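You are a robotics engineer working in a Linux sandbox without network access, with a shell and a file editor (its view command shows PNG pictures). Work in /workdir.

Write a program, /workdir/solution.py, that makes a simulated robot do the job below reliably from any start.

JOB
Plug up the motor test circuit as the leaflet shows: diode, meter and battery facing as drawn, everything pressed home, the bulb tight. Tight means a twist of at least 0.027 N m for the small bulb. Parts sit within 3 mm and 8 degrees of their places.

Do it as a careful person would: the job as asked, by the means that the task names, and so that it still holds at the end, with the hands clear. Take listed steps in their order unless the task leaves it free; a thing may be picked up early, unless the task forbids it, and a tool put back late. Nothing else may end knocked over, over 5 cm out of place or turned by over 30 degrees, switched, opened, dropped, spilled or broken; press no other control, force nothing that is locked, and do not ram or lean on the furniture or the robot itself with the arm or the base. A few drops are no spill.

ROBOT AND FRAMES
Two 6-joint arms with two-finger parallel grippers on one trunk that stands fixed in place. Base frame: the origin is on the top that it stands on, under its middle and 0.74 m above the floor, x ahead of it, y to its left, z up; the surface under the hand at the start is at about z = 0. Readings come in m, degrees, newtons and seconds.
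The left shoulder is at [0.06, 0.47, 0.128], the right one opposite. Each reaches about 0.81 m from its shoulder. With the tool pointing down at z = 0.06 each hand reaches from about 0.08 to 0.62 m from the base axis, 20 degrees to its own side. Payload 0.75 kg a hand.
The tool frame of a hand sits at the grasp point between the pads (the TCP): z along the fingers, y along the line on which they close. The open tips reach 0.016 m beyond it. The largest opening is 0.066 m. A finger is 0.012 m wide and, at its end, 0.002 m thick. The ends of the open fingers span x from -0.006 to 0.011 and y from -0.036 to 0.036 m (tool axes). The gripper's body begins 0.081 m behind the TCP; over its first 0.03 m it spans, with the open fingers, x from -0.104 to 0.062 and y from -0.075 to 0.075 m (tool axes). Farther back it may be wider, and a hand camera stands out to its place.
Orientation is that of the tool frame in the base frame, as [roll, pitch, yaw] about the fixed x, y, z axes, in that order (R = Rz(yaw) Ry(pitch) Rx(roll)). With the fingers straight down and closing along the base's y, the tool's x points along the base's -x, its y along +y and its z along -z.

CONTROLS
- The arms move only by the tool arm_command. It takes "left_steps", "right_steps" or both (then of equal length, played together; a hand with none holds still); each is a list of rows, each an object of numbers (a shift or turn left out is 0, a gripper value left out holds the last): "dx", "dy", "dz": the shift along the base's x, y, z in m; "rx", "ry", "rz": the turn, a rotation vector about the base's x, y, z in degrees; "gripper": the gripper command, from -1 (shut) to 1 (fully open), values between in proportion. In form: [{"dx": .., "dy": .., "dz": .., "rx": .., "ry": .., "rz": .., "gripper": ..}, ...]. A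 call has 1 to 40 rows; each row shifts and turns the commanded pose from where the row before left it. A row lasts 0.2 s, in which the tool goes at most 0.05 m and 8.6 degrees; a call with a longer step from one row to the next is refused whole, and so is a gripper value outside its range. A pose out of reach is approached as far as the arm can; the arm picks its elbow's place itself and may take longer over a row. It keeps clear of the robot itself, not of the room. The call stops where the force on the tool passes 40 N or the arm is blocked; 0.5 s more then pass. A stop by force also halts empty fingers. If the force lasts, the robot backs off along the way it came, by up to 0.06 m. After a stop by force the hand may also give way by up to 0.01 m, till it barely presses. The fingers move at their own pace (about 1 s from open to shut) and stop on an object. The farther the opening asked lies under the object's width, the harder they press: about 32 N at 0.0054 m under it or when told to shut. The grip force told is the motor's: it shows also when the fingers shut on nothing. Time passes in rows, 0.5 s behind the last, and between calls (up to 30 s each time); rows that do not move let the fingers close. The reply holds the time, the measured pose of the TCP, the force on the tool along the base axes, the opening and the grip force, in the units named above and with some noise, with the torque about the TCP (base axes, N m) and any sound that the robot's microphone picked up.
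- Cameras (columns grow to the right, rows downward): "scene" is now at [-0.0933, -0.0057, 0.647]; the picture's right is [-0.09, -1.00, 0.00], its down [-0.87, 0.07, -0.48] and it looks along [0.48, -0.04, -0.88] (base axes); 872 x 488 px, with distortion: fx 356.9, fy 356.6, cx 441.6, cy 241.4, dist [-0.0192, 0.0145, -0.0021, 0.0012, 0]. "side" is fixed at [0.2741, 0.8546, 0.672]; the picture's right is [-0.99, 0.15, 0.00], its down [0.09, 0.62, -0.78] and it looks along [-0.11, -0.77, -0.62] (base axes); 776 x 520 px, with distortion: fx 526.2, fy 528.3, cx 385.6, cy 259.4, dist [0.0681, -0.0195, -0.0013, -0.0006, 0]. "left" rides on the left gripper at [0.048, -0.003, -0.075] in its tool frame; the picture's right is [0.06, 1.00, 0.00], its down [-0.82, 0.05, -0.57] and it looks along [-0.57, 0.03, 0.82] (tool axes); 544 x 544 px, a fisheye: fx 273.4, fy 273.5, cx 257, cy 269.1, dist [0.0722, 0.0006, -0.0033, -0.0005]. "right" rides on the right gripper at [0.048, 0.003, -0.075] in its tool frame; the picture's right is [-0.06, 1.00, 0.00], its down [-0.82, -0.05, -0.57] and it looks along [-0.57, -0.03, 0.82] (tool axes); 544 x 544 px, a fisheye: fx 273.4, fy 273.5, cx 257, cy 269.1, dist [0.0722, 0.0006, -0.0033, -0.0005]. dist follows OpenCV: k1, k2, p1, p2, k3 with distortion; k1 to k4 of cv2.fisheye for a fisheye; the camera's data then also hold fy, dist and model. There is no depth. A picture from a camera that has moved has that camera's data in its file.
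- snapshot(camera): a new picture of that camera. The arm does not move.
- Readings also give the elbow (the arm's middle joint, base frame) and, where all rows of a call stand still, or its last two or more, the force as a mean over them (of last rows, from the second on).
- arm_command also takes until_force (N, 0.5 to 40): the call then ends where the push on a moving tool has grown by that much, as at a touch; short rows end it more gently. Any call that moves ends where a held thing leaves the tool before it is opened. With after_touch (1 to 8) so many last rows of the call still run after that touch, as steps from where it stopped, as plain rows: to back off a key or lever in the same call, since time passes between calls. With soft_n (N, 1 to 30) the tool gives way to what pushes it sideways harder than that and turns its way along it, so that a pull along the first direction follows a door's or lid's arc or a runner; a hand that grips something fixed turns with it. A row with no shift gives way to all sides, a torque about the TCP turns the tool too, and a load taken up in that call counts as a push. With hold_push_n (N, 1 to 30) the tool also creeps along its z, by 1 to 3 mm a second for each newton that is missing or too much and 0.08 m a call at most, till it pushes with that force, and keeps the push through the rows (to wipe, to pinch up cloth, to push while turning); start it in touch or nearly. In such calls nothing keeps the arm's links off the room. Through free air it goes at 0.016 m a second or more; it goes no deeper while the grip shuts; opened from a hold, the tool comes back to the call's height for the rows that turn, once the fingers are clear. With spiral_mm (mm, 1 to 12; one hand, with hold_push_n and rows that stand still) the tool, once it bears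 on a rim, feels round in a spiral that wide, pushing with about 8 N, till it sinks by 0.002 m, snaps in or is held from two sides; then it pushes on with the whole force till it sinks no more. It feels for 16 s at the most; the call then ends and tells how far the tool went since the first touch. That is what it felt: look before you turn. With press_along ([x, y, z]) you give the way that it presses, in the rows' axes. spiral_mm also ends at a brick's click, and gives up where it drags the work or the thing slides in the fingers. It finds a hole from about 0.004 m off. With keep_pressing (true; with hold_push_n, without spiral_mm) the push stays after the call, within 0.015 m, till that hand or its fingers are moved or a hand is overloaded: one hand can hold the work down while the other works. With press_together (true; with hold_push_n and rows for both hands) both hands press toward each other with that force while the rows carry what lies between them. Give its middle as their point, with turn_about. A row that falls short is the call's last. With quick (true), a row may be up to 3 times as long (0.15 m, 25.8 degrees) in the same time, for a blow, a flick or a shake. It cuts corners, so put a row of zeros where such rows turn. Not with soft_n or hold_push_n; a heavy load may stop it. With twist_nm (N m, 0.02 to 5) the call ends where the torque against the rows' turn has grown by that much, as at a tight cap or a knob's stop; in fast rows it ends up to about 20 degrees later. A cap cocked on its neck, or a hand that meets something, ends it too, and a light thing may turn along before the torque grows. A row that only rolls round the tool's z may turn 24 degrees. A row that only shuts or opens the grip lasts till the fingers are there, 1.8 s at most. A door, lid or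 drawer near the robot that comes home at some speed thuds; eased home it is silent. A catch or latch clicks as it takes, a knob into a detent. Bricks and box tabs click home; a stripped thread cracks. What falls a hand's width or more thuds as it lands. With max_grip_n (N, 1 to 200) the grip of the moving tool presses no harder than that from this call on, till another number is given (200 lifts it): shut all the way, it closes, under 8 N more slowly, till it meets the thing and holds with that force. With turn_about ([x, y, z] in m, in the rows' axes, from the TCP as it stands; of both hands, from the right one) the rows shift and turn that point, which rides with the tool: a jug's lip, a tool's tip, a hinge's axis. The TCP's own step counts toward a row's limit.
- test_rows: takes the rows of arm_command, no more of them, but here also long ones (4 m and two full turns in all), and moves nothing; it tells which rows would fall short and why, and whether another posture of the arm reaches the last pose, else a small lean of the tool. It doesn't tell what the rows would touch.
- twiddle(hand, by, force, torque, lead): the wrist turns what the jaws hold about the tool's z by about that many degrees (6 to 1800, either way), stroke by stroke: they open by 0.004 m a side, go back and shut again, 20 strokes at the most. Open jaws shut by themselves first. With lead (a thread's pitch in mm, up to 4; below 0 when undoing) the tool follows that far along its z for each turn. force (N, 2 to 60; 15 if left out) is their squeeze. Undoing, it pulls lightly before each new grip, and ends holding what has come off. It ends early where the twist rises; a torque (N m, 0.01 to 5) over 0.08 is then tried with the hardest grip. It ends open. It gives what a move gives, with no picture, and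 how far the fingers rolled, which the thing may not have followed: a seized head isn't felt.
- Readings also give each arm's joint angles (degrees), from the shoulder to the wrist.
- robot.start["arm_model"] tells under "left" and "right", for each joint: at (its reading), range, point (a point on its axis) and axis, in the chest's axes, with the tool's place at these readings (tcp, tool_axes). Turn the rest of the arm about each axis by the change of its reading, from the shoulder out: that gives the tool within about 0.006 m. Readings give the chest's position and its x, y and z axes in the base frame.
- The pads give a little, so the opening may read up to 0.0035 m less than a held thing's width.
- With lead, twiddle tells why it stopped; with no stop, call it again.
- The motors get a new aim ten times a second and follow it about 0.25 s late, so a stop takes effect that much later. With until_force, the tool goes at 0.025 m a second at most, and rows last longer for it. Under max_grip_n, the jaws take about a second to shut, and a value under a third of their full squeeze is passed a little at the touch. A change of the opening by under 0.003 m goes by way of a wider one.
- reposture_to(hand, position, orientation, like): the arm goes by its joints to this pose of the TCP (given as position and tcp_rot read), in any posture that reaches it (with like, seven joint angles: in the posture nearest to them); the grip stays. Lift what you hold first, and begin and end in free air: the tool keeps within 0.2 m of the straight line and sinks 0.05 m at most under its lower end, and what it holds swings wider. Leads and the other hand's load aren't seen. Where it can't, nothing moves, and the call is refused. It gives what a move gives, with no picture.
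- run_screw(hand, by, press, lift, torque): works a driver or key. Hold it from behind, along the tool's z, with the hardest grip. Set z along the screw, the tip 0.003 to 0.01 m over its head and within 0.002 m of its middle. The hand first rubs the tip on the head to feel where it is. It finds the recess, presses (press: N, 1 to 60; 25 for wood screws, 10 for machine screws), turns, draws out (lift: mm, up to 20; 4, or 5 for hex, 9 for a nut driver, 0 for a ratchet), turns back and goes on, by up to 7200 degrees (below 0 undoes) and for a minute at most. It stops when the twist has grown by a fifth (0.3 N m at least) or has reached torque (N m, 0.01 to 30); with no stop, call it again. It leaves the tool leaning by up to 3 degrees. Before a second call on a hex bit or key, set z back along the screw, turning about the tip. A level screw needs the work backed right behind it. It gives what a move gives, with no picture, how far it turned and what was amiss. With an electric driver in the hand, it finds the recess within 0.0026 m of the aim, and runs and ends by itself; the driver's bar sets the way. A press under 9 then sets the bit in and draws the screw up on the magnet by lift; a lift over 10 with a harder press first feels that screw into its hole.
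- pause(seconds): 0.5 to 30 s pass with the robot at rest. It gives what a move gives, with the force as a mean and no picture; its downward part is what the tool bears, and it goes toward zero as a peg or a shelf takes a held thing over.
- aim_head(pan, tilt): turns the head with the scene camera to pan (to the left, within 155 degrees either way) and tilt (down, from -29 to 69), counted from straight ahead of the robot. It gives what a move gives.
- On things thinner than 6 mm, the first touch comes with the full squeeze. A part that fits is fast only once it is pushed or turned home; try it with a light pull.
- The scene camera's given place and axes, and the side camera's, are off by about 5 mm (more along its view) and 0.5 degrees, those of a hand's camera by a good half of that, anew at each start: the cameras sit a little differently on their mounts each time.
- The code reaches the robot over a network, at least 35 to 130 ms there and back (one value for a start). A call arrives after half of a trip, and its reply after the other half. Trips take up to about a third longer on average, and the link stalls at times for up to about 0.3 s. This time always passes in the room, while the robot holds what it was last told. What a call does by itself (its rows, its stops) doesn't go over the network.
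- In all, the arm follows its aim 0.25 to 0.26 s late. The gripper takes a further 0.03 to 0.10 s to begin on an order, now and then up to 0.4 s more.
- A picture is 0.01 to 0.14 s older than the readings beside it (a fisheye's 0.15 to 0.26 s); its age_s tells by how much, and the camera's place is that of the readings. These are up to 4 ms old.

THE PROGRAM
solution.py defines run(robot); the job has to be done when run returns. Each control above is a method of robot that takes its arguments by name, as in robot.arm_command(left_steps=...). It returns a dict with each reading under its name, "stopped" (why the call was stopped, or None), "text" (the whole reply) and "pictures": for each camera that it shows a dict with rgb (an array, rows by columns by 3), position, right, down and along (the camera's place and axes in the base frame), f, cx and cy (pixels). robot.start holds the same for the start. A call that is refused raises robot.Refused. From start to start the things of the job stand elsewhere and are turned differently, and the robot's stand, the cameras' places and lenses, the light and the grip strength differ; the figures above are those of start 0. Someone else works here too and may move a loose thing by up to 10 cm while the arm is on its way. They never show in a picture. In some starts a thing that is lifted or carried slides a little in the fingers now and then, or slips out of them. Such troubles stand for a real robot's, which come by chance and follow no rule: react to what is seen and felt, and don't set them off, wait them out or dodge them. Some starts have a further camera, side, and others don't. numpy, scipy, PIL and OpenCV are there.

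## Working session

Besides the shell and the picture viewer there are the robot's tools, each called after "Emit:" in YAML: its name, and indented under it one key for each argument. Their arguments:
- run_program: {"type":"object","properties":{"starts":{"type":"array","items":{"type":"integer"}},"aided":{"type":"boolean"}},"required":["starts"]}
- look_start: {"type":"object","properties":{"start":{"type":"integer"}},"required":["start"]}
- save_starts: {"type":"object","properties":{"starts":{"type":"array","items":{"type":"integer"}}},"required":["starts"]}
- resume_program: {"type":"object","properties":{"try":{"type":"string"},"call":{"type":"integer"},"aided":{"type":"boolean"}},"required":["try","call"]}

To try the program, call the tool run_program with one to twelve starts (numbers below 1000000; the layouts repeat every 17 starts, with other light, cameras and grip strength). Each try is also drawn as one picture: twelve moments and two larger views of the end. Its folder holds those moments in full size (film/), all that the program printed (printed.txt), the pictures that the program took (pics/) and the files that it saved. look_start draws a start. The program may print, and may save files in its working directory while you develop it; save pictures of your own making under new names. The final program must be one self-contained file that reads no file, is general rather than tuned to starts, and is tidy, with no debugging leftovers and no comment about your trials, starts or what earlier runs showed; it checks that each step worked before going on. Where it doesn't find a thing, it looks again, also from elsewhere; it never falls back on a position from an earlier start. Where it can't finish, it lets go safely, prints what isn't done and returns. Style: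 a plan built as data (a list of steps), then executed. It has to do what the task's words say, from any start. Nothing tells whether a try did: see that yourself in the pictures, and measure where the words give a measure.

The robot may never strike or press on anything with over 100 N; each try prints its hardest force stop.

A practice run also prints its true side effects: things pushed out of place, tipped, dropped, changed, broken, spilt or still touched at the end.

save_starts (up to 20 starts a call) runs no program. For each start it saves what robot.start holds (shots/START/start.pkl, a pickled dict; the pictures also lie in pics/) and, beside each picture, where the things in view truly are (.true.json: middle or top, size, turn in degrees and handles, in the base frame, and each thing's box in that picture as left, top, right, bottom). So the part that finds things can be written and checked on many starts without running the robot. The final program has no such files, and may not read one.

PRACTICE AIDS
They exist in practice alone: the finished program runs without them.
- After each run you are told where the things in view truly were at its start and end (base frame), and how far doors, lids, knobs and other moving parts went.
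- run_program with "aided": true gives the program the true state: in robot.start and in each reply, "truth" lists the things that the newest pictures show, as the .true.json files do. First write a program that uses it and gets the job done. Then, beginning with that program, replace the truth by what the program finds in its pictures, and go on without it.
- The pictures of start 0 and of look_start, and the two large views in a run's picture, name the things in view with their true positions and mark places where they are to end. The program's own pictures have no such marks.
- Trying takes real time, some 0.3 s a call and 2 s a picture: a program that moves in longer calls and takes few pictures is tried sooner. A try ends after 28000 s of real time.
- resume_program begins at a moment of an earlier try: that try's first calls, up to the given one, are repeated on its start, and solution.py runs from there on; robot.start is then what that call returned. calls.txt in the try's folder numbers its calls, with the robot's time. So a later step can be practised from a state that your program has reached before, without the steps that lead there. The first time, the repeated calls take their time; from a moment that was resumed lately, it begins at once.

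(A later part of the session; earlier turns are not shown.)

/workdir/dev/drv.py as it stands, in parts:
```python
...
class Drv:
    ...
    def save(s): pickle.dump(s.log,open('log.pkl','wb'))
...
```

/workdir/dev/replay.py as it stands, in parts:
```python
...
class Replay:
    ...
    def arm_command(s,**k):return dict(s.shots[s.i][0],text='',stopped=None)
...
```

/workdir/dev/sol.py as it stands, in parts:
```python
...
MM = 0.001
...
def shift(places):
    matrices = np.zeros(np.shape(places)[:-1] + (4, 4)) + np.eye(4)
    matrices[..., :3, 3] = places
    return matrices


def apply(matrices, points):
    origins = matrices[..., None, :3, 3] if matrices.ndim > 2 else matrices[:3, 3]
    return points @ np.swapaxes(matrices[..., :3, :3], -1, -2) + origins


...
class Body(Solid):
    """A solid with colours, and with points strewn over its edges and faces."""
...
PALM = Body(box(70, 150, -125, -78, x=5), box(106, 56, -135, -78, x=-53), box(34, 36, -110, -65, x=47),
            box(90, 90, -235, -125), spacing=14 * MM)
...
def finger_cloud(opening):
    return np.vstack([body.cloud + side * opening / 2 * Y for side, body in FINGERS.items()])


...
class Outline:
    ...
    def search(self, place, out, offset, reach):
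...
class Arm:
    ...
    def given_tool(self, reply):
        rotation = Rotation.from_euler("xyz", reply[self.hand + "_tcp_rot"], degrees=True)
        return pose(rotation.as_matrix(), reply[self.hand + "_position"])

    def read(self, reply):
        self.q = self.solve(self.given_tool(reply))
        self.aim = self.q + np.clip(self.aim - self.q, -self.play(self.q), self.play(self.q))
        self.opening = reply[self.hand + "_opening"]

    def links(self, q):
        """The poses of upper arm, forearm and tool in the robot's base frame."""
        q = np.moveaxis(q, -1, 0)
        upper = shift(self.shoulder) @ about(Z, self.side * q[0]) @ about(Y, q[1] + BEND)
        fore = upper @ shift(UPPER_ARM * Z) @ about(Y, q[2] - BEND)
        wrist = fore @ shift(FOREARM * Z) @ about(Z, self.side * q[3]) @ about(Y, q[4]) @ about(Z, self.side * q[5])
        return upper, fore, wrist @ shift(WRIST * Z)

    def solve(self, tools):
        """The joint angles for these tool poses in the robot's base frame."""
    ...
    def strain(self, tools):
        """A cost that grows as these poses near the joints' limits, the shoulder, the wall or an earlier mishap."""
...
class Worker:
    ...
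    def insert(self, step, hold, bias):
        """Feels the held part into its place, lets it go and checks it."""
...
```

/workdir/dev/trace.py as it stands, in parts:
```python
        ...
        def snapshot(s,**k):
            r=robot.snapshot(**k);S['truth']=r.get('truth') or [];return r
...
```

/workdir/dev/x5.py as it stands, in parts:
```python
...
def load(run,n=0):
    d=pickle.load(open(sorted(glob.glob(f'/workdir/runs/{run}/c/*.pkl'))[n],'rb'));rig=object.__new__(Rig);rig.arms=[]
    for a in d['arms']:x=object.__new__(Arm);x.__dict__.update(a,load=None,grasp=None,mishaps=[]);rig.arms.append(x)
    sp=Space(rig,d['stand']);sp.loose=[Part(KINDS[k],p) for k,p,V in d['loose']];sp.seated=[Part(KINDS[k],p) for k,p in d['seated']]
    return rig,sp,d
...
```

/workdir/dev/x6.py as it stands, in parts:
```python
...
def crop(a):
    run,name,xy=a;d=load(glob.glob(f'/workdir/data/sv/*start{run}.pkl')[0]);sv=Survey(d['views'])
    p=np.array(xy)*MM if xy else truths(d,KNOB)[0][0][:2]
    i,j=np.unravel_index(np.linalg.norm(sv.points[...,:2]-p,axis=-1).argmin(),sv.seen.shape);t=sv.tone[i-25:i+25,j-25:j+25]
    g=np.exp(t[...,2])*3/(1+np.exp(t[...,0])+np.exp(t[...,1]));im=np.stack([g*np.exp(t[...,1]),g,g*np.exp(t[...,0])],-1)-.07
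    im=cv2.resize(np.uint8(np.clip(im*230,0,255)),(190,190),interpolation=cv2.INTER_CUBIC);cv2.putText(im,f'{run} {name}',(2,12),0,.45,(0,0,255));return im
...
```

```bash
cd /workdir; sed -n 118,140p runs/029_start69/trace.txt | cut -c1-230; echo ...; sed -n 240,330p runs/029_start69/trace.txt | cut -c1-230
```

```text
119 210.7   follow right 3 q [ 28. -11. 132. -10.  80. 152.] err [ 1.4 -0.2 -1. ] [0.2 0.2 0.1]
121 215.1   follow right 3 q [-11.  -9. 130.  13.  80.  16.] err [-0.8 -0.4 -0.1] [ 0.1  0.  -0.1]
122 215.1  search #19 link at [ -59.8 -396.9   24.8] tilt 0 score 242 share 0.90 cpu 1.0
122 215.1  search #20 knob at [ -56.4 -396.8   11. ] tilt 90 score -1 share 0.48 cpu 0.5
122 215.1  leads knob 45 (-132,210):181 (-38,-154):47 (90,-256):33 (-14,-328):29 (-76,218):23 (-70,250):21 cpu 4.5
123 222.0   spread left 66.0 -> 65.9 moved [-0.2  0.3 -0.6] [-1.   0.6 -1.7]
124 224.8   follow left 4 q [  68.  -16.  132.    9.   48. -117.] err [-0.2  0.4 -0.5] [-0.   0.2 -0.1]
126 227.8   follow left 1 q [  86.    3.  112.  -16.   74. -148.] err [0.8 0.  0.5] [-0.4 -0.3  0.3]
127 227.8  search #21 link at [-134.   217.8   19. ] tilt 90 score -24 share 0.31 cpu 1.4
127 227.8  search #22 knob at [-141.4  214.    19.5] tilt 0 score 213 share 0.92 cpu 0.5
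127 227.8 ===== set_in link 0 3 cpu 54 wall 399
127 227.8  route link 127 644 cost 4.3 l/w32/l44/c0.2+1.4/g6.5 r/w14/l85/c0.1+0.0/g5.0 r/w14/l0/c0.1+0.0/g6.5
128 232.1   spread left 45.0 -> 44.9 moved [ 0.2 -0.6  0.4] [-0.1 -0.  -0.1]
129 240.0    ! arm_command ["left hand out of reach, approached as far as the arm can: row 35 (row 35: the arm would meet the robot's body; short by 0.006 m and 1.0 degrees)"]
129 240.0 SETBACK the left arm was stopped: out of reach
129 240.0  route link 127 644 cost 4.8 r/w32/l0/c0.5+0.0/g6.5 l/w14/l47/c0.2+0.0/g5.0 l/w14/l45/c0.2+1.2/g6.5
130 241.8   spread right 45.0 -> 44.9 moved [-0.5 -0.7  0.2] [ 0.  -0.  -0.2]
131 247.0   follow left 1 q [ -9. -27. 105.   0. 101.  -8.] err [ 1.7 -0.2  4.6] [-0.4 -0.4  0.6]
132 250.7   follow right 5 q [ 77.  -6. 126.   4.  55. 117.] err [-0.5  0.8 -0.5] [-0.1  0.2 -0.1]
133 250.7  refit #23 link moved [-0.3 -0.5 -0.4] [-0.3 -0.2  0.1] score 351 share 0.90
133 250.7  refit #24 link moved [-0.3 -0.4 -0.2] [ 0.5 -0.7  0.2] score 295 share 0.78
134 252.8   glide right 33 err [ 0.3 -0.1  1.1] [-0.1 -0.2 -0.1] dq [0.09, -0.11, -0.13, -0.28, 0.3, 0.33]
135 254.0   glide right 9 err [ 0.4 -0.4 -0. ] [-0.1 -0.1  0.1] dq [-0.01, -0.01, 0.01, -0.16, 0.07, -0.04]
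...
213 373.5   glide right 9 err [-0.   0.3 -0.3] [0.1 0.  0.5] dq [-0.05, 0.1, -0.05, 0.21, 0.03, -0.66]
214 374.7   glide right 8 err [-1.  -0.   0.5] [-0.2  0.1 -0.4] dq [0.19, -0.08, -0.05, -0.25, 0.25, 0.8]
215 375.4   glide right 5 err [-0.4 -0.4 -0.6] [ 0.1 -0.1 -0.1] dq [0.03, -0.15, 0.36, 0.04, -0.43, 0.06]
216 377.6   bear right 2 {} - went [ 0.3 -0.1 -3. ] [ 0.2  0.  -0.1] open 12.9 part z 47.7
217 381.7    ! arm_command ['the right went: [0.0001, 0.0004, -0.0058]', 'heard: snap', 'stopped in row 1 (right hand): sank; the commanded pose is now the measured one']
217 381.7   bear right 22 {'spiral_mm': 3.0} snap went [  0.    1.1 -11.9] [ 1.1 -0.1  0.3] open 12.9 part z 36.1
218 382.6   spread right 27.0 -> 26.9 moved [0. 0. 0.] [-0.  -0.6 -0.2]
219 384.4   glide right 55 err [-0.2  0.4 -2.6] [-0.3 -0.1 -0.4] dq [0.27, 0.27, 0.19, -0.37, -0.46, 0.72]
220 384.4   registered 13 [-0.4  0.8 -0.8]
220 384.4  refit #49 link moved [0.2 0.5 1.2] [-0.1 -0.1 -0. ] score 222 share 0.95
220 384.4  TRUTH board [0.291, -0.05, 0.024] -90.0 link(0,108 z22 t0 y-90) link(0,-108 z22 t0 y-90) link(56,-109 z22 t1 y90)
220 384.4 ===== set_in link 2 2 cpu 65 wall 614
220 384.4  route link 15 888 cost 8.2 l/w32/l12/c0.7+1.7/g6.5 r/w14/l53/c0.0+0.0/g5.0 l/w32/l57/c0.2+0.0/g5.0 l/w32/l30/c0.2+0.5/g6.5
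221 387.0   spread left 45.0 -> 44.9 moved [0. 0. 0.] [0.6 0.1 1.4]
222 390.6   follow left 2 q [ 67. -17. 143.  -4.  67. -17.] err [-2.2 -0.2 -1.3] [ 0.4 -0.1  0. ]
223 390.6  refit #50 link moved [ 1.6 -1.8  0. ] [0.  0.1 2.1] score -308 share 0.03
223 390.6 SETBACK it is not where it was
224 392.8   spread left 66.0 -> 65.9 moved [-0.3  0.1 -0.2] [0.3 0.3 0.7]
225 394.6   follow left 2 q [ 72.  -9. 130.  -8.  84. -15.] err [ 2.2 -0.4  0.1] [-0.1 -0.2  0.3]
227 399.0   follow left 3 q [  32.  -14.  135.   15.   84. -153.] err [-0.5  0.1 -1.5] [-0.1 -0.1 -0.2]
228 399.0  search #51 link at [-140.9  362.    -2.1] tilt 11 score -69 share 0.23 cpu 1.0
228 399.0  search #52 link at [-141.4  360.     7.8] tilt 91 score -72 share 0.47 cpu 1.0
228 399.0  search #53 knob at [-137.9  378.4   10.8] tilt 90 score -91 share 0.18 cpu 0.4
228 399.0  search #54 knob at [-133.   365.1   22.9] tilt 90 score -42 share 0.31 cpu 0.4
228 399.0  leads link 10 (-114,448):258 (-78,274):57 (-246,90):56 (-132,226):41 (-70,170):31 (-102,232):18 cpu 1.3
229 404.1   spread left 66.0 -> 65.9 moved [-0.5  0.1 -1.2] [0.3 0.2 0.9]
230 406.1   follow left 1 q [   2.  -17.  138.   15.   85. -152.] err [-0.2  0.5  1. ] [0.  0.2 0.3]
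232 410.5   follow left 3 q [ 45. -12. 133.  -6.  85. -13.] err [ 1.2 -1.   1.4] [-0.1  0.4 -0.3]
233 410.5  search #55 link at [-118.1  460.3    7. ] tilt 90 score 132 share 0.75 cpu 0.9
233 410.5  search #56 link at [-118.3  460.     7.1] tilt 90 score 135 share 0.75 cpu 0.8
233 410.5  search #57 knob at [-109.7  460.6   11. ] tilt 90 score 6 share 0.55 cpu 0.3
233 410.5  route link 0 888 cost inf 
234 417.1    ! arm_command ["left hand out of reach, approached as far as the arm can: row 19 (row 19: the arm would meet the robot's body; short by 0.005 m and 0.0 degrees)"]
234 417.1 SETBACK the left arm was stopped: out of reach
235 418.2   spread left 66.0 -> 65.9 moved [-0.2  0.2 -0.3] [-0.   0.   0.1]
236 421.2   follow left 2 q [ 60. -19. 140. -14.  85. 154.] err [-2.   0.4 -1.4] [0.1 0.1 0.2]
238 426.2   follow left 3 q [ 29. -12. 133.  -0.  85.  -0.] err [ 1.1 -1.1  1.6] [0.2 0.3 0.2]
239 426.2  search #58 link at [-117.3  459.4    7.1] tilt 90 score 187 share 0.79 cpu 0.9
239 426.2  search #59 knob at [-124.4  458.1   10.9] tilt 90 score 38 share 0.51 cpu 0.4
239 426.2  route link 0 888 cost inf 
240 431.2    ! arm_command ["left hand out of reach, approached as far as the arm can: row 15 (row 15: the arm would meet the robot's body; short by 0.005 m and 0.0 degrees)"]
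240 431.2 SETBACK the left arm was stopped: out of reach
241 432.3   spread left 66.0 -> 65.9 moved [-0.2  0.1 -0.5] [ 0.  -0.   0.1]
242 435.3   follow left 2 q [  -0.  -18.  139.   14.   85. -154.] err [-0.1 -1.2 -0.1] [ 0.2  0.1 -0.2]
244 440.3   follow left 3 q [ 29. -13. 134.  -0.  85.  -1.] err [-0.5  1.8  1.4] [-0.  -0.1 -0. ]
245 440.3  search #60 link at [-117.4  459.     7.2] tilt 90 score 131 share 0.78 cpu 0.9
245 440.3  search #61 knob at [-109.1  459.6   11. ] tilt 90 score 16 share 0.59 cpu 0.4
245 440.3  route link 0 888 cost inf 
246 443.3   spread left 49.0 -> 48.8 moved [-0.2 -0.1 -0.5] [ 0.  -0.   0.1]
247 445.0   follow left 2 q [ 35.  -7. 134.  -2.  68.  -4.] err [-0.8  0.3 -2.3] [ 0.2 -0.1  0. ]
248 445.0  refit #62 bulb holder moved [ 0.8 -1.3 -0.9] [-1.3 -2.7  0.1] score 322 share 0.93
248 445.0  refit #63 bulb holder moved [ 0.6 -1.1 -0.6] [-0.8 -0.9  0.1] score 287 share 0.85
249 447.0   glide left 31 err [ 0.9 -0.9  1. ] [ 0.   0.6 -0.2] dq [-0.16, 0.41, -0.63, 0.27, 0.71, -0.53]
250 448.2   glide left 9 err [-0.5 -0.1 -0.6] [-0.1  0.  -0.2] dq [0.08, 0.03, 0.13, 0.04, -0.19, -0.17]
251 448.9   glide left 3 err [ 0.3  0.6 -0.7] [ 0.  -0.5  0.2] dq [0.05, -0.13, 0.28, -0.29, -0.5, 0.46]
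252 450.1   shut left 200.0 -> 34.7 moved [-0.6 -0.4 -0.6] [0. 0. 0.]
253 452.1   glide left 45 err [2.1 0.1 0. ] [-0.2  0.2 -0. ] dq [-0.53, 0.31, -0.33, 0.17, 0.03, -0.69]
254 452.1  inhand #64 bulb holder True  moved(tool) [ 0.3  0.1 -1. ] [0.2 0.1 0.5] score 289 share 0.91 alt [ 0.4  0.1 -1.1] [0.3 0.1 0.5] +15 sure 0
255 456.4   follow right 1 q [ -9. -27. 106.   3.  97. -10.] err [ 0.6 -0.5 -1. ] [-0.   0.2  0.2]
256 459.6   follow left 2 q [74. 32. 65.  7. 93. 35.] err [-2.2  0.8  4.4] [-0.1 -0.4  0.4]
257 461.5   glide left 68 err [-0.4 -2.1 -2.1] [-0.   0.4 -0.3] dq [-0.03, 0.63, -0.65, 0.34, 0.16, -0.45]
258 464.4   bear left 2 {} - went [-0.1  0.2 -9.7] [ 0.  -0.  -0.1] open 34.7 part z 27.7
259 465.8   spread left 46.7 -> 46.8 moved [ 0.3  0.1 -0.3] [-0.  -0.1  0.3]
260 467.6   glide left 55 err [-1.1 -0.1 -4.3] [ 0.2 -0.  -0.3] dq [0.18, 0.3, 0.32, -0.12, -0.42, -0.12]
260 467.6 SETBACK there was no good way to its place from where it lay
261 469.0   spread left 66.0 -> 65.9 moved [0.3 0.1 1.1] [-0.2  0.   0.3]
262 471.4   follow left 2 q [64. 35. 67. 23. 90. 62.] err [-0.5 -0.8  1.4] [-0.2 -0.1  0.3]
264 475.0   follow left 3 q [81. 12. 99. -8. 52. 25.] err [1.7 0.3 3.3] [ 0.1 -0.1  0.1]
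265 475.0  search #65 bulb holder at [-131.4   61.2   19.6] tilt 92 score 342 share 0.87 cpu 1.0
265 475.0  route link 0 888 cost inf 
266 482.3    ! arm_command ["left hand out of reach, approached as far as the arm can: row 27 (row 27: the arm would meet the robot's body; short by 0.006 m and 0.0 degrees)"]
266 482.3 SETBACK the left arm was stopped: out of reach
267 483.4   spread left 66.0 -> 65.9 moved [-1.  -0.3 -0.6] [0. 0. 0.]
268 486.8   follow left 4 q [ 59. -18. 139. -14.  85. 153.] err [ 1.1  1.3 -1. ] [ 0.1  0.3 -0.1]
270 491.8   follow left 3 q [ 29. -12. 134.  -0.  85.  -1.] err [-1.1  1.1 -0.7] [0.  0.2 0. ]
271 491.8  search #66 link at [-117.6  459.7    7.1] tilt 90 score 207 share 0.81 cpu 0.9
271 491.8  search #67 knob at [-109.7  459.9   10.9] tilt 90 score 54 share 0.63 cpu 0.4
271 491.8  route link 0 888 cost inf 
272 496.5   follow left 2 q [ 14.  -3. 136.   9.  88. -79.] err [ 0.1 -0.8  5.9] [ 0.4 -0.2  0.4]
273 497.9    ! arm_command ["stopped in row 1 (left hand): the force on the tool passed its limit at 56 N (the readings are from after the stop) (hand on the robot's body); the commanded pose is now the measured one"]
274 499.0   spread left 0.0 -> 0.0 moved [-12.3  -4.1   8. ] [ 0.   0.1 -0. ]
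275 499.8    ! arm_command ["left hand out of reach, approached as far as the arm can: row 1 (row 1: the arm would meet the robot's body; short by 0.004 m and 0.0 degrees)"]
275 499.8 SETBACK the left arm was stopped: out of reach
276 501.2   spread left 6.0 -> 5.9 moved [ 0.1 -3.5  0.1] [0. 0. 0.]
277 501.9    ! arm_command ["left hand out of reach, approached as far as the arm can: row 1 (row 1: the arm would meet the robot's body; short by 0.006 m and 1.0 degrees)"]
277 501.9 SETBACK the left arm was stopped: out of reach
278 504.1   spread left 66.0 -> 65.9 moved [ 0.5 -0.6 -0.3] [0.  0.  0.1]
279 507.3   follow left 2 q [ 29. -11. 133.  -1.  86.  -1.] err [0.7 3.7 0.1] [ 1.1  1.2 -0.1]
281 512.3   follow left 3 q [ 60. -19. 139. -14.  85. 154.] err [0.  0.3 2.4] [ 0.2 -0.4 -0.2]
282 512.3  search #68 link at [-117.5  459.2    7.1] tilt 90 score 194 share 0.80 cpu 0.9
282 512.3  search #69 knob at [-109.5  459.6   10.9] tilt 90 score 53 share 0.63 cpu 0.5
```

```bash
cd /workdir/dev; cat > z1.py <<'E'
from x5 import *
def calls(run):
    f=open(f'/workdir/runs/{run}/calls.pkl','rb');out=[]
    while 1:
        try:out.append(pickle.load(f))
        except EOFError:return out
if __name__=='__main__':
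  for run,ts in (('020_start3',[1213.9,1234.7,1255.4,1276.1,1297.0]),('025_start35',[247.6]),('029_start69',[240.0,417.1,431.2,482.3,496.5,497.9,499.0,499.8,501.9,522.2,535.2,548.0,560.7,573.3])):
    rig,sp,d=load(run);arm=rig.arms[0];C=calls(run)
    for t in ts:
        c,k,r=min(C,key=lambda x:abs(x[2]['time']-t));arm.read(r);T=arm.given_tool(r)
        out=[]
        for name,P in (('palm%d'%i,Body(p,spacing=3*MM).cloud) for i,p in enumerate(PALM.pieces)):
            p=apply(T,P)-arm.shoulder;g=np.linalg.norm(np.c_[p[:,:2],np.maximum(p[:,2]-.037,0)],axis=1);i=g.argmin();out.append('%s %.0f z%.0f %s'%(name,g[i]*1000,(p[i,2]+.128)*1000,np.round(P[i]*1000)))
        p=apply(T,finger_cloud(arm.opening))-arm.shoulder;g=np.linalg.norm(p[:,:2],axis=1);i=g.argmin();out.append('fing %.0f z%.0f'%(g[i]*1000,(p[i,2]+.128)*1000))
        print(run,t,'q',np.degrees(arm.q).round(),'open %.0f'%(arm.opening*1000),'strain %.1f'%arm.strain(arm.tool),*out,'F',r['left_force'],sep=' | ')
E
python3 z1.py; ls ../runs/029_start69 ../runs/029_start69/film
```

```text
020_start3 | 1213.9 | q | [ -30.   -8.  152.   45.   65. -144.] | open 35 | strain inf | palm0 103 z155 [ -30.  -75. -121.] | palm1 150 z167 [ -41.  -28. -126.] | palm2 161 z73 [ 30. -18. -65.] | palm3 133 z161 [ -34.  -45. -125.] | fing 135 z99 | F | [-0.3, 2.9, 5.6]
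020_start3 | 1234.7 | q | [ -31.   -8.  152.   45.   66. -145.] | open 35 | strain inf | palm0 102 z152 [ -30.  -75. -118.] | palm1 149 z166 [ -41.  -28. -126.] | palm2 160 z73 [ 30. -18. -65.] | palm3 132 z163 [ -38.  -45. -125.] | fing 134 z101 | F | [0.7, 1.2, 5.3]
020_start3 | 1255.4 | q | [ -31.   -8.  152.   45.   66. -145.] | open 35 | strain inf | palm0 102 z153 [ -30.  -75. -118.] | palm1 149 z166 [ -41.  -28. -126.] | palm2 159 z73 [ 30. -18. -65.] | palm3 132 z163 [ -38.  -45. -125.] | fing 134 z102 | F | [-0.8, 3.2, 5.9]
020_start3 | 1276.1 | q | [ -31.   -7.  152.   45.   66. -145.] | open 35 | strain inf | palm0 103 z151 [ -30.  -75. -115.] | palm1 150 z167 [ -41.  -28. -126.] | palm2 161 z73 [ 30. -18. -65.] | palm3 133 z165 [ -40.  -45. -125.] | fing 135 z105 | F | [-0.4, 2.6, 5.6]
020_start3 | 1297.0 | q | [ -31.   -8.  152.   45.   66. -144.] | open 35 | strain inf | palm0 101 z155 [ -30.  -75. -121.] | palm1 148 z166 [ -41.  -28. -126.] | palm2 158 z73 [ 30. -18. -65.] | palm3 131 z161 [ -34.  -45. -125.] | fing 132 z99 | F | [0.0, 3.0, 5.9]
025_start35 | 247.6 | q | [ 95.  44.  56. -43.  59.  72.] | open 66 | strain 0.0 | palm0 502 z166 [  40.   75. -125.] | palm1 553 z201 [   0.   28. -135.] | palm2 542 z138 [  64.   18. -110.] | palm3 485 z241 [  45.   45. -235.] | fing 537 z139 | F | [1.3, 15.2, 0.9]
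029_start69 | 240.0 | q | [ 96.  45.  55. -43.  61.  70.] | open 45 | strain 0.0 | palm0 503 z171 [  40.   75. -125.] | palm1 555 z205 [   0.   28. -135.] | palm2 543 z142 [  64.   18. -110.] | palm3 487 z245 [  45.   45. -235.] | fing 546 z143 | F | [2.0, 23.4, -1.5]
029_start69 | 417.1 | q | [ 28.  -1. 134.  -1.  89.  89.] | open 66 | strain 0.0 | palm0 136 z185 [  5.  75. -78.] | palm1 169 z153 [  0.  28. -78.] | palm2 169 z137 [ 30.  18. -65.] | palm3 191 z199 [   4.   45. -125.] | fing 101 z88 | F | [1.6, -1.0, 6.2]
029_start69 | 431.2 | q | [ 30.  -2. 135.   0.  89. -90.] | open 66 | strain 0.0 | palm0 133 z185 [ -1. -75. -78.] | palm1 167 z153 [  0. -28. -78.] | palm2 168 z137 [ 30. -18. -65.] | palm3 189 z199 [   2.  -45. -125.] | fing 99 z88 | F | [2.0, 0.2, 6.3]
029_start69 | 482.3 | q | [ 13.  -3. 136.   9.  88. 100.] | open 66 | strain 0.6 | palm0 122 z185 [-30.  75. -78.] | palm1 152 z153 [-59.  28. -78.] | palm2 175 z137 [ 30.  18. -65.] | palm3 175 z200 [ -45.   45. -125.] | fing 101 z88 | F | [1.9, 0.9, 7.3]
029_start69 | 496.5 | q | [ 14.  -3. 136.   9.  88. -79.] | open 66 | strain 0.6 | palm0 122 z185 [ 40. -75. -78.] | palm1 166 z153 [  0. -28. -78.] | palm2 151 z137 [ 64. -18. -65.] | palm3 176 z200 [  45.  -45. -125.] | fing 102 z88 | F | [0.5, -0.7, 6.4]
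029_start69 | 497.9 | q | [ 14.  -3. 137.  10.  92. -79.] | open 17 | strain 0.8 | palm0 119 z193 [ 40. -75. -78.] | palm1 159 z159 [  0. -28. -78.] | palm2 142 z143 [ 64. -18. -65.] | palm3 173 z204 [  45.  -45. -125.] | fing 105 z81 | F | [5.1, -2.5, 8.2]
029_start69 | 499.0 | q | [ 14.  -3. 137.  11.  91. -79.] | open 0 | strain 0.8 | palm0 119 z192 [ 40. -75. -78.] | palm1 161 z159 [  0. -28. -78.] | palm2 143 z142 [ 64. -18. -65.] | palm3 173 z203 [  45.  -45. -125.] | fing 113 z74 | F | [2.2, -4.0, 3.9]
029_start69 | 499.8 | q | [ 14.  -3. 137.  11.  91. -79.] | open 0 | strain 0.8 | palm0 119 z192 [ 40. -75. -78.] | palm1 161 z158 [  0. -28. -78.] | palm2 143 z142 [ 64. -18. -65.] | palm3 173 z203 [  45.  -45. -125.] | fing 113 z74 | F | [3.8, -5.0, 6.0]
029_start69 | 501.9 | q | [ 15.  -3. 137.  12.  91. -79.] | open 6 | strain 0.8 | palm0 119 z192 [ 40. -75. -78.] | palm1 162 z158 [  0. -28. -78.] | palm2 142 z141 [ 64. -18. -65.] | palm3 173 z203 [  45.  -45. -125.] | fing 113 z76 | F | [-4.0, -6.1, 0.7]
029_start69 | 522.2 | q | [  45.   -3.  137.   -9.   88. -100.] | open 66 | strain 0.6 | palm0 122 z186 [-30. -75. -78.] | palm1 150 z154 [-65. -28. -78.] | palm2 176 z138 [ 30. -18. -65.] | palm3 174 z201 [ -45.  -45. -125.] | fing 102 z89 | F | [2.7, -1.0, 6.4]
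029_start69 | 535.2 | q | [ 16. -15. 138.   7.  86.  13.] | open 66 | strain 1.6 | palm0 128 z183 [ 40.  58. -78.] | palm1 164 z163 [  0.  28. -78.] | palm2 109 z183 [ 64.  18. -65.] | palm3 159 z226 [  45.   45. -125.] | fing 110 z86 | F | [4.8, -2.8, 4.2]
029_start69 | 548.0 | q | [ 45.  -3. 136. -10.  88.  79.] | open 66 | strain 0.6 | palm0 121 z185 [ 40.  75. -78.] | palm1 166 z153 [  0.  28. -78.] | palm2 150 z137 [ 64.  18. -65.] | palm3 175 z199 [  45.   45. -125.] | fing 102 z89 | F | [1.6, -1.8, 5.7]
029_start69 | 560.7 | q | [ 43. -15. 138.  -8.  87. -14.] | open 66 | strain 1.6 | palm0 126 z186 [ 40. -64. -78.] | palm1 163 z166 [  0. -28. -78.] | palm2 110 z187 [ 64. -18. -65.] | palm3 159 z229 [  45.  -45. -125.] | fing 108 z89 | F | [7.2, -6.0, 2.3]
029_start69 | 573.3 | q | [ 29.  -2. 135.  -0.  89.  90.] | open 66 | strain 0.0 | palm0 134 z186 [  2.  75. -78.] | palm1 167 z155 [  0.  28. -78.] | palm2 168 z138 [ 30.  18. -65.] | palm3 189 z201 [   2.   45. -125.] | fing 99 z90 | F | [1.7, -1.1, 7.0]
../runs/029_start69:
c
calls.pkl
calls.txt
d
f
film
film.png
pics
printed.txt
solution.py
trace.txt

../runs/029_start69/film:
00_0s.png
01_21s.png
02_52s.png
03_76s.png
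04_97s.png
05_129s.png
06_180s.png
07_228s.png
08_284s.png
09_355s.png
10_464s.png
11_573s.png
```

```bash
cd /workdir/dev; cat > z2.py <<'E'
from z1 import *
import collections
# forces after feel_in (soft call) and before the fingers open
rows=[]
for run in sorted(glob.glob('/workdir/runs/029_*')):
    C=calls(run.split('/')[-1])
    for i,(c,k,r) in enumerate(C):
        h='left' if 'left_steps' in k else 'right'
        if k.get('soft_n'):
            rows.append((run[-7:],r['time'],C[i-1][2][h+'_force'][2],r[h+'_force'][2],(np.array(r[h+'_position'])-C[i-1][2][h+'_position'])[2]*1000,C[i+1][2]['stopped'] and 'STOP',C[i+1][2][h+'_force'][2]))
for r in rows:print(*r)
E
python3 z2.py
```

```text
start65 795.6 9.0 8.6 0.0 None 3.4
start65 1119.1 25.5 25.3 0.0 None 22.7
start65 1229.7 19.3 0.8 0.10000000000000286 None -0.1
start68 549.2 24.8 3.3 0.10000000000000286 None 1.1
start68 682.1 23.1 22.4 0.0 None -2.4
start68 769.8 12.5 10.4 0.0 None 4.9
start68 950.2 10.2 10.0 0.0 None -8.8
start69 351.9 25.6 4.8 -0.09999999999999593 None 1.3
start70 818.9 9.8 9.1 0.0 None 3.1
start70 1006.6 23.9 2.3 0.0 None 1.3
start70 1161.3 25.9 2.8 0.10000000000000286 None 3.2
start70 1220.8 20.1 6.7 0.10000000000000286 None 2.0
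start71 816.2 9.5 9.0 0.0 None -0.2
start71 1094.7 25.0 2.3 0.09999999999999593 None 0.1
start71 1159.8 26.6 0.8 0.10000000000000286 None 0.3
start71 1261.2 19.1 0.2 0.09999999999998899 None 2.9
start71 1339.7 25.8 3.6 0.10000000000000286 None -1.5
start72 888.2 10.6 3.1 0.0 None 2.1
start72 1116.0 23.8 23.9 0.0 None 18.6
start72 1209.8 18.6 2.6 0.20000000000000573 None -0.3
start73 415.3 24.9 24.1 0.0 STOP -2.2
start73 694.2 11.7 9.0 0.0 None 3.0
start73 965.0 24.3 23.8 -0.10000000000000286 None 19.5
start74 536.3 25.1 25.1 -0.09999999999999593 None 2.6
start74 645.7 10.4 10.9 0.0 None 2.1
start75 759.8 13.2 -0.5 0.20000000000000573 None -0.6
start75 980.3 26.9 2.7 0.1999999999999988 None 0.5
start75 1022.6 24.7 24.3 0.0 None 13.6
start75 1142.4 10.9 -0.9 0.09999999999998899 None -0.2
start76 855.0 11.7 10.7 0.0 None 0.9
start76 1158.6 23.9 24.4 -0.10000000000000286 None 21.4
start76 1264.1 19.1 -1.8 0.09999999999998899 None -3.1
start77 911.6 26.0 25.1 -0.10000000000000286 STOP -1.3
start77 947.2 23.7 24.2 0.0 None -1.2
start77 1009.7 25.0 3.3 0.1999999999999988 None 0.1
start77 1050.7 20.2 1.9 0.20000000000000573 None 8.0
start78 778.9 9.5 8.9 0.0 None 3.5
start78 1048.9 25.9 25.7 0.0 None 16.2
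```

```bash
cd /workdir/dev; cat > z3.py <<'E'
from z1 import *
for run,ts in (('010_start0',[266.9]),('025_start35',[247.6]),('029_start69',[240.0])):
    try:rig,sp,d=load(run)
    except Exception as e:print(run,e);continue
    arm=rig.arms[0];C=calls(run)
    for t in ts:
        i=int(np.argmin([abs(x[2]['time']-t) for x in C]));c,k,r=C[i];arm.read(r);T=arm.given_tool(r)
        up,fo,to=arm.links(arm.q);E=fo[:3,3];W=(to@shift(-WRIST*Z))[:3,3]
        print(run,'elbow',E*1000,'wrist',W*1000,'tcp',to[:3,3]*1000,'z',to[:3,2]*10,'F',r['left_force'],C[i-1][2]['left_force'],C[i+1][2]['left_force'])
        for nm,a,b in(('fore',E,W),('hand',W,to[:3,3])):
            p=np.linspace(a,b,50);g=np.hypot(p[:,0],p[:,1]);print('  ',nm,g.min()*1000,p[g.argmin()]*1000)
        for i,pc in enumerate(PALM.pieces):
            p=apply(T,Body(pc,spacing=3*MM).cloud);g=np.hypot(p[:,0],p[:,1]);print('   palm',i,g.min()*1000,p[g.argmin()]*1000)
# all runs: the nearest approach of forearm / wrist to the pole, with the force
out=[]
for run in sorted(glob.glob('/workdir/runs/02[3-9]_*')):
    n=run.split('/')[-1]
    try:rig,sp,d=load(n);C=calls(n)
    except Exception as e:continue
    for arm in rig.arms:
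        best=None
        for c,k,r in C:
            if arm.hand+'_steps' not in k:continue
            T=arm.given_tool(r);q=arm.solve(T);up,fo,to=arm.links(q);E=fo[:3,3];W=(to@shift(-WRIST*Z))[:3,3]
            p=np.linspace(E,W,12);g=np.hypot(p[:,0],p[:,1]).min()
            if best is None or g<best[0]:best=(g,r['time'],r[arm.hand+'_force'],W)
        out.append((best[0]*1000,n,arm.hand,best[1],best[2],best[3]*1000))
for o in sorted(out,key=lambda o:o[0])[:14]:print(*o)
E
python3 z3.py; python3 - <<'E'
from PIL import Image
im=Image.open('/workdir/runs/029_start69/film/11_573s.png');print(im.size)
E
```

```text
010_start0 list index out of range
025_start35 elbow [ 35.9 218.9 301. ] wrist [  7.7 -74.8 246.8] tcp [ 116.4 -162.8  104. ] z [ 5.4 -4.4 -7.1] F [1.3, 15.2, 0.9] [2.0, 21.3, 0.3] [10.3, -0.1, 6.6]
   fore 14.87767035769656 [ 14.6  -2.8 260.1]
   hand 75.17063072438607 [  7.7 -74.8 246.8]
   palm 0 77.3418440909881 [ 59.9 -48.9 165.8]
   palm 1 101.88397457694937 [ 60.8 -81.8 200.7]
   palm 2 78.37272571887681 [ 33.  -71.1 138. ]
   palm 3 7.711438122630259 [ -5.   -5.9 237.6]
029_start69 elbow [ 35.5 217.8 299.3] wrist [  6.9 -76.8 250.4] tcp [ 116.8 -163.9  107.9] z [ 5.5 -4.4 -7.1] F [2.0, 23.4, -1.5] [-1.4, 6.6, -0.4] [0.4, 11.8, 1.2]
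   fore 14.576917426637266 [ 14.5   1.4 263.4]
   hand 77.11104569031477 [  6.9 -76.8 250.4]
   palm 0 78.59904954748329 [ 60.4 -50.3 170.3]
   palm 1 103.24279572883636 [ 60.6 -83.6 204.9]
   palm 2 79.46004984737453 [ 33.6 -72.  141.9]
   palm 3 9.267556394760243 [ -5.1  -7.7 241.9]
15.146588200256003 029_start69 left 240.0 [2.0, 23.4, -1.5] [  6.9 -76.8 250.4]
16.284147510975465 025_start35 left 247.6 [1.3, 15.2, 0.9] [  7.7 -74.8 246.8]
71.21446432089508 028_start67 left 567.6 [1.6, 0.2, -7.3] [ 71.9 -42.9 235.4]
96.10827225167289 028_start57 left 916.3 [-0.1, 0.4, -7.8] [ 88.   38.6 236.1]
96.99669919751918 029_start74 left 872.4 [-0.1, 0.8, -6.4] [ 89.   38.6 236.6]
102.69013880508982 029_start72 left 120.7 [-1.9, 14.7, -3.0] [ 99.2  26.5 301.1]
102.92275980433291 026_start34 right 495.5 [-1.7, -18.6, 1.4] [111.6  91.6 227.2]
104.23267461853752 028_start55 left 117.9 [-1.5, 15.4, -3.5] [101.4  24.1 302.8]
104.70390255484834 025_start34 right 1454.3 [0.3, 2.2, 4.5] [112.4  79.5 261.5]
106.62929421154928 029_start68 left 966.2 [0.4, 0.8, -7.9] [110.  -33.3 298. ]
108.66293847567356 028_start56 left 1001.1 [1.2, -0.7, -7.5] [100.8  40.7 236.9]
110.01676173169793 029_start73 left 936.6 [-0.1, 0.4, -8.5] [102.3  40.4 238.1]
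110.36303829344126 026_start47 left 389.0 [3.2, -17.5, -4.4] [110.6  -2.  243.2]
110.89479735857726 025_start44 right 1098.2 [0.5, 2.6, 5.1] [104.9 -36.  232.6]
(640, 400)
```

View /workdir/runs/029_start69/film/11_573s.png

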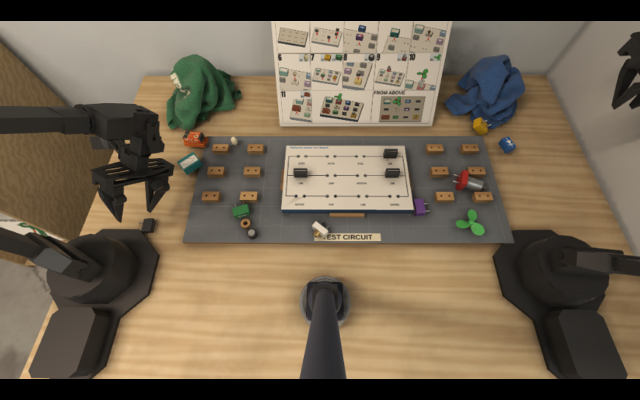

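View /workdir/start0/pics/000_side.png

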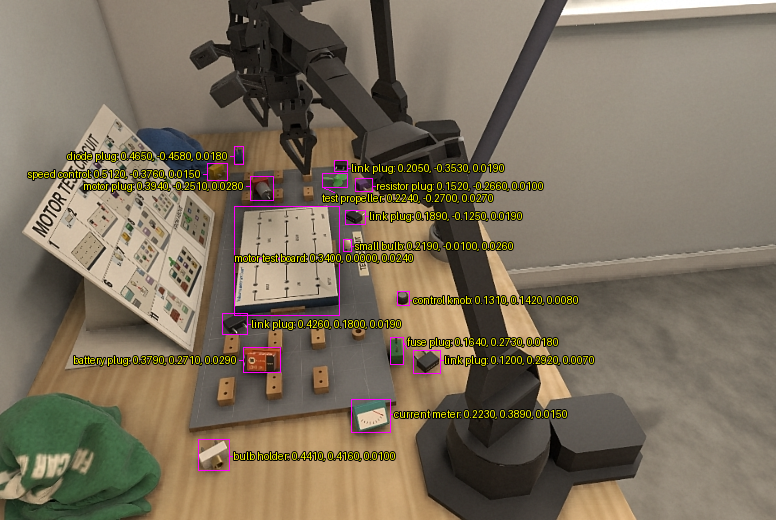

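```bash
cd /workdir; cat start0/pics/000_side.json | head -60; sed -n 126,140p runs/025_start35/trace.txt | cut -c1-220; cat runs/029_start69/printed.txt; python3 - <<'E'
import pickle,sys
sys.path.insert(0,'dev')
from z1 import *
C=calls('029_start69')
for c,k,r in C:
    if abs(r['time']-240)<.1:print({a:b for a,b in r.items() if a!='truth'})
E
```

```text
{"position": [0.2741, 0.8546, 0.672], "right": [-0.9893, 0.1462, 0.0], "down": [0.0911, 0.6165, -0.7821], "along": [-0.1143, -0.7737, -0.6232], "f": 526.2, "cx": 385.6, "cy": 259.4, "fy": 528.3, "dist": [0.0681, -0.0195, -0.0013, -0.0006, 0], "model": "radial", "age_s": 0.112}129 229.3   follow left 3 q [  68.  -16.  132.    8.   48. -117.] err [-0.8 -0.5 -1.6] [ 0.1 -0.2  0.1]
131 232.3   follow left 1 q [  85.    2.  112.  -16.   74. -149.] err [ 1.4  0.9 -0.6] [ 0.1  0.1 -0.1]
132 232.3  search #21 link at [-136.   218.    27.9] tilt 90 score -22 share 0.34 cpu 1.2
132 232.3  search #22 knob at [-141.2  214.    19.4] tilt 0 score 169 share 0.86 cpu 0.5
132 232.3 ===== set_in link 0 3 cpu 55 wall 513
132 232.3  route link 126 644 cost 4.6 l/w32/l44/c0.2+1.8/g6.5 r/w14/l85/c0.1+0.0/g5.0 r/w14/l0/c0.1+0.0/g6.5
133 237.9   follow right 1 q [ -9. -27. 106.   3.  97.  -9.] err [-0.8  0.6 -0.4] [ 0.   0.1 -0. ]
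135 247.6    ! arm_command ["left hand out of reach, approached as far as the arm can: row 1 (row 1: the arm would meet the robot's body; short by 0.028 m and 0.0 degrees)"]
135 247.6 SETBACK the left arm was stopped: out of reach
135 247.6  route link 126 644 cost 4.8 r/w32/l0/c0.5+0.0/g6.5 l/w14/l47/c0.2+0.0/g5.0 l/w14/l45/c0.2+1.2/g6.5
136 253.7   follow left 1 q [ -8. -27. 104.   1. 102.  -7.] err [ 1.3 -3.9 11.6] [-0.8 -1.   0.3]
137 257.0   follow right 2 q [ 77.  -6. 126.   3.  56. 117.] err [ 1.8 -0.3  0.8] [-0.5 -0.3  0.1]
138 258.0   spread right 45.0 -> 45.0 moved [-0.1  0.  -0.1] [-0.1 -0.1 -0.7]
139 258.0  refit #23 link moved [ 0.4  0.  -0.1] [-0.1 -0.   0.2] score 326 share 0.90
139 258.0  refit #24 link moved [0.4 0.1 0. ] [0.3 0.1 0.1] score 285 share 0.80
link: the left arm was stopped: out of reach
link: it is not where it was
link: the left arm was stopped: out of reach
link: the left arm was stopped: out of reach
link: there was no good way to its place from where it lay
link: the left arm was stopped: out of reach
link: the left arm was stopped: out of reach
link: the left arm was stopped: out of reach
link: the left arm was stopped: out of reach
link: the left arm was stopped: out of reach
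link: the left arm was stopped: out of reach
ise Setback(f"the {arm.hand} arm was stopped: {reply['stopped'] or 'out of reach'}")
          ~~~~~~~^^^^^^^^^^^^^^^^^^^^^^^^^^^^^^^^^^^^^^^^^^^^^^^^^^^^^^^^^^^^^^^^^^^^^^^^^
  File "/workdir/dev/trace.py", line 131, in init
    if S['setbacks']>S.get('most',12) or S['t']>S.get('until',1900):S['most']=S['until']=1e9;raise RuntimeError('dev abort')
                                                                                             ^^^^^^^^^^^^^^^^^^^^^^^^^^^^^^^
RuntimeError: dev abort

cpu 93 wall 831
{'stopped': None, 'time': 240.0, 'left_position': [0.1168, -0.1639, 0.1079], 'left_tcp_rot': [177.9, 44.5, 138.6], 'left_force': [2.0, 23.4, -1.5], 'left_wrist_torque': [0.07, 0.09, 0.04], 'left_opening': 0.0449, 'left_grasp_force': 0.1, 'left_joint angles': [95.5, 44.7, 0.0, 54.7, -42.5, 60.5, 69.9], 'left_elbow': [0.0359, 0.2178, 0.2991], 'left hand out of reach, approached as far as the arm can': "row 35 (row 35: the arm would meet the robot's body; short by 0.006 m and 1.0 degrees)", 'right_position': [0.2661, -0.4666, 0.0944], 'right_tcp_rot': [174.8, -23.7, 149.6], 'right_force': [-1.7, 0.1, 2.2], 'right_wrist_torque': [0.02, -0.01, -0.01], 'right_opening': 0.0659, 'right_grasp_force': 0.0, 'right_joint angles': [-11.1, -8.3, 0.0, 129.9, 12.8, 79.6, 15.6], 'right_elbow': [0.0749, -0.473, 0.433], "left joints allow a turn about the tool's z of": [240.0, -100.0], 'chest position': [-0.0001, 0.0, 0.1281], 'chest axes': [[1.0, 0.0, 0.0], [0.0, 1.0, 0.0], [0.0, 0.0, 1.0]], 'head pan, tilt': [0.0, 62.0]}
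```

```bash
cd /workdir/dev; cat > z4.py <<'E'
from z1 import *
import re
from PIL import Image
hits=[]
for run in sorted(glob.glob('/workdir/runs/02[5-9]_*')):
    n=run.split('/')[-1]
    try:C=calls(n)
    except Exception:continue
    ts=np.array([r['time'] for c,k,r in C])
    for f in sorted(glob.glob(run+'/film/*.png')):
        m=re.search(r'_(\d+)s',f)
        if not m:continue
        t=int(m.group(1));i=np.searchsorted(ts,t)
        if 0<i<len(C):
            for h in HANDS:
                a,b=C[i-1][2],C[i][2]
                if max(a[h+'_opening'],b[h+'_opening'])<.0145 and abs(b[h+'_position'][1])<.25:
                    R=Rotation.from_euler('xyz',b[h+'_tcp_rot'],degrees=True).as_matrix()
                    hits.append((-abs(R[1,1]),f,h,b[h+'_opening'],b[h+'_position']))
hits.sort()
for h in hits[:8]:print(h)
ims=[Image.open(h[1]).convert('RGB').crop((170,20,470,260)).resize((600,480),Image.LANCZOS) for h in hits[:4]]
W=Image.new('RGB',(1200,960))
for i,im in enumerate(ims):W.paste(im,(i%2*600,i//2*480))
W.save('/workdir/v/a.png')
E
python3 z4.py
```

```text
(np.float64(-0.9950286447678153), '/workdir/runs/029_start73/film/08_692s.png', 'left', 0.0141, [0.3382, 0.04, 0.0839])
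(np.float64(-0.8694949295052192), '/workdir/runs/029_start71/film/08_807s.png', 'left', 0.0139, [0.3444, 0.0371, 0.1029])
(np.float64(-0.8429138498197339), '/workdir/runs/028_start58/film/08_909s.png', 'left', 0.0138, [0.342, 0.0427, 0.0778])
(np.float64(-0.6107275260379801), '/workdir/runs/028_start57/film/05_271s.png', 'right', 0.0132, [0.2826, -0.0115, 0.2601])
(np.float64(-0.5069735604583309), '/workdir/runs/025_start36/film/08_763s.png', 'left', 0.0141, [0.2955, -0.0157, 0.08])
(np.float64(-0.08281348692094632), '/workdir/runs/029_start75/film/05_300s.png', 'right', 0.0127, [0.3952, -0.1118, 0.0942])
(np.float64(-0.06890919615738149), '/workdir/runs/025_start41/film/05_291s.png', 'right', 0.013, [0.3948, -0.1047, 0.0595])
(np.float64(-0.067922078073234), '/workdir/runs/028_start60/film/05_309s.png', 'right', 0.0129, [0.3951, -0.1165, 0.0915])
```

View /workdir/v/a.png

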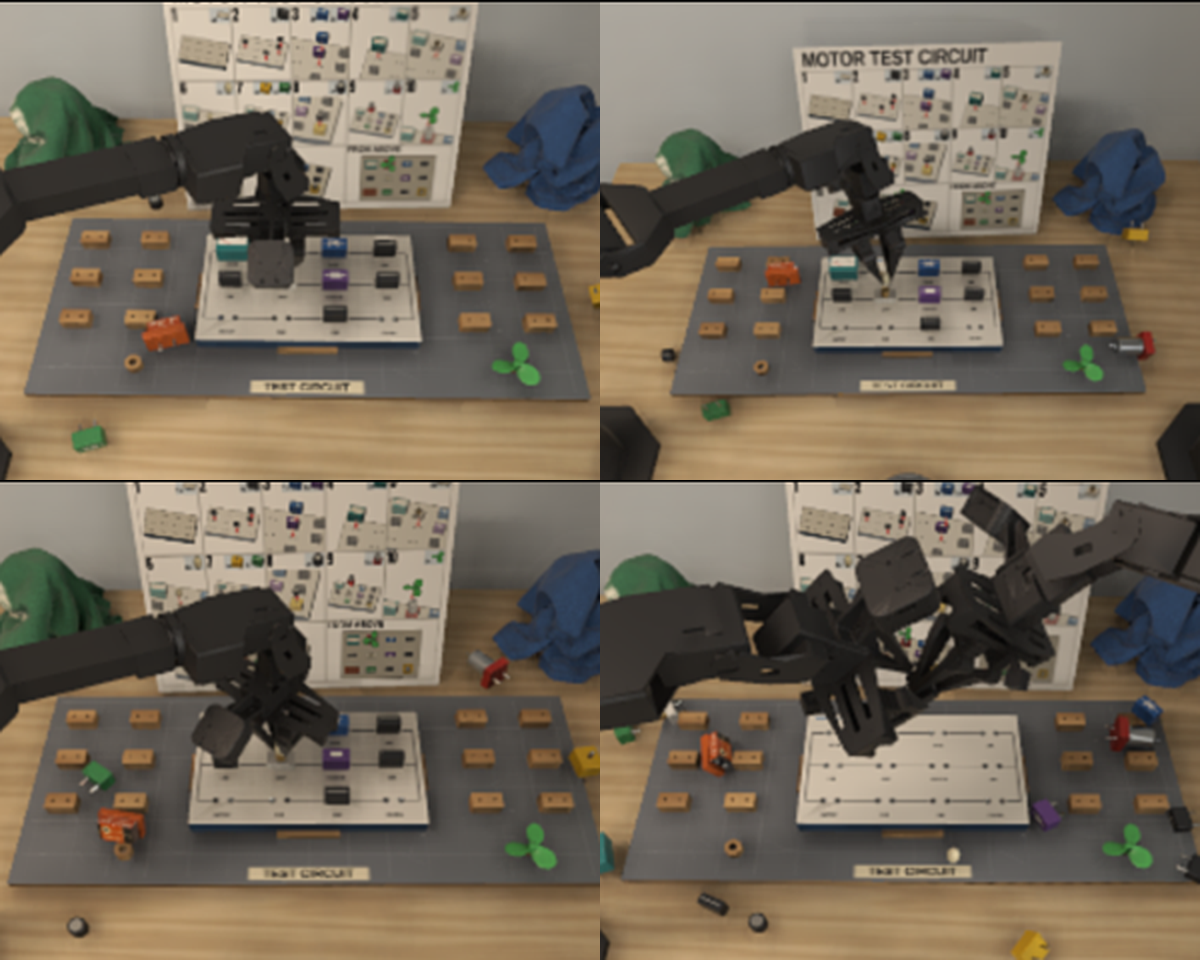

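```bash
cd /workdir; sed -n 268,276p runs/029_start69/calls.txt | cut -c1-200; cat > solution.py <<'E'
import numpy as np, cv2
def run(robot):
    def show(r):print(r['time'],r['left_position'],r['left_tcp_rot'],r['left_joint angles'],'F',r['left_force'],'open',r['left_opening'],r['left_grasp_force'],r['stopped'],[l for l in r['text'].split('\n') if 'reach' in l])
    show(robot.start)
    r=robot.aim_head(pan=65,tilt=48);show(r)
    for cam in('scene','side'):
        try:cv2.imwrite(f'z_{cam}.png',robot.snapshot(camera=cam)['pictures'][cam]['rgb'][:,:,::-1])
        except Exception as e:print(cam,e)
    for g in np.arange(.8,-1.01,-.2):
        r=robot.arm_command(left_steps=[{'gripper':float(max(g,-1))}],max_grip_n=8);show(r)
        if r['stopped']:break
    cv2.imwrite('z_scene2.png',robot.snapshot(camera='scene')['pictures']['scene']['rgb'][:,:,::-1])
E
```

```text
268 486.8 s arm_command
269 486.8 s snapshot
270 491.8 s arm_command
271 491.8 s snapshot
272 496.5 s arm_command
273 497.9 s arm_command
274 499.0 s arm_command
275 499.8 s arm_command
276 501.2 s arm_command
```

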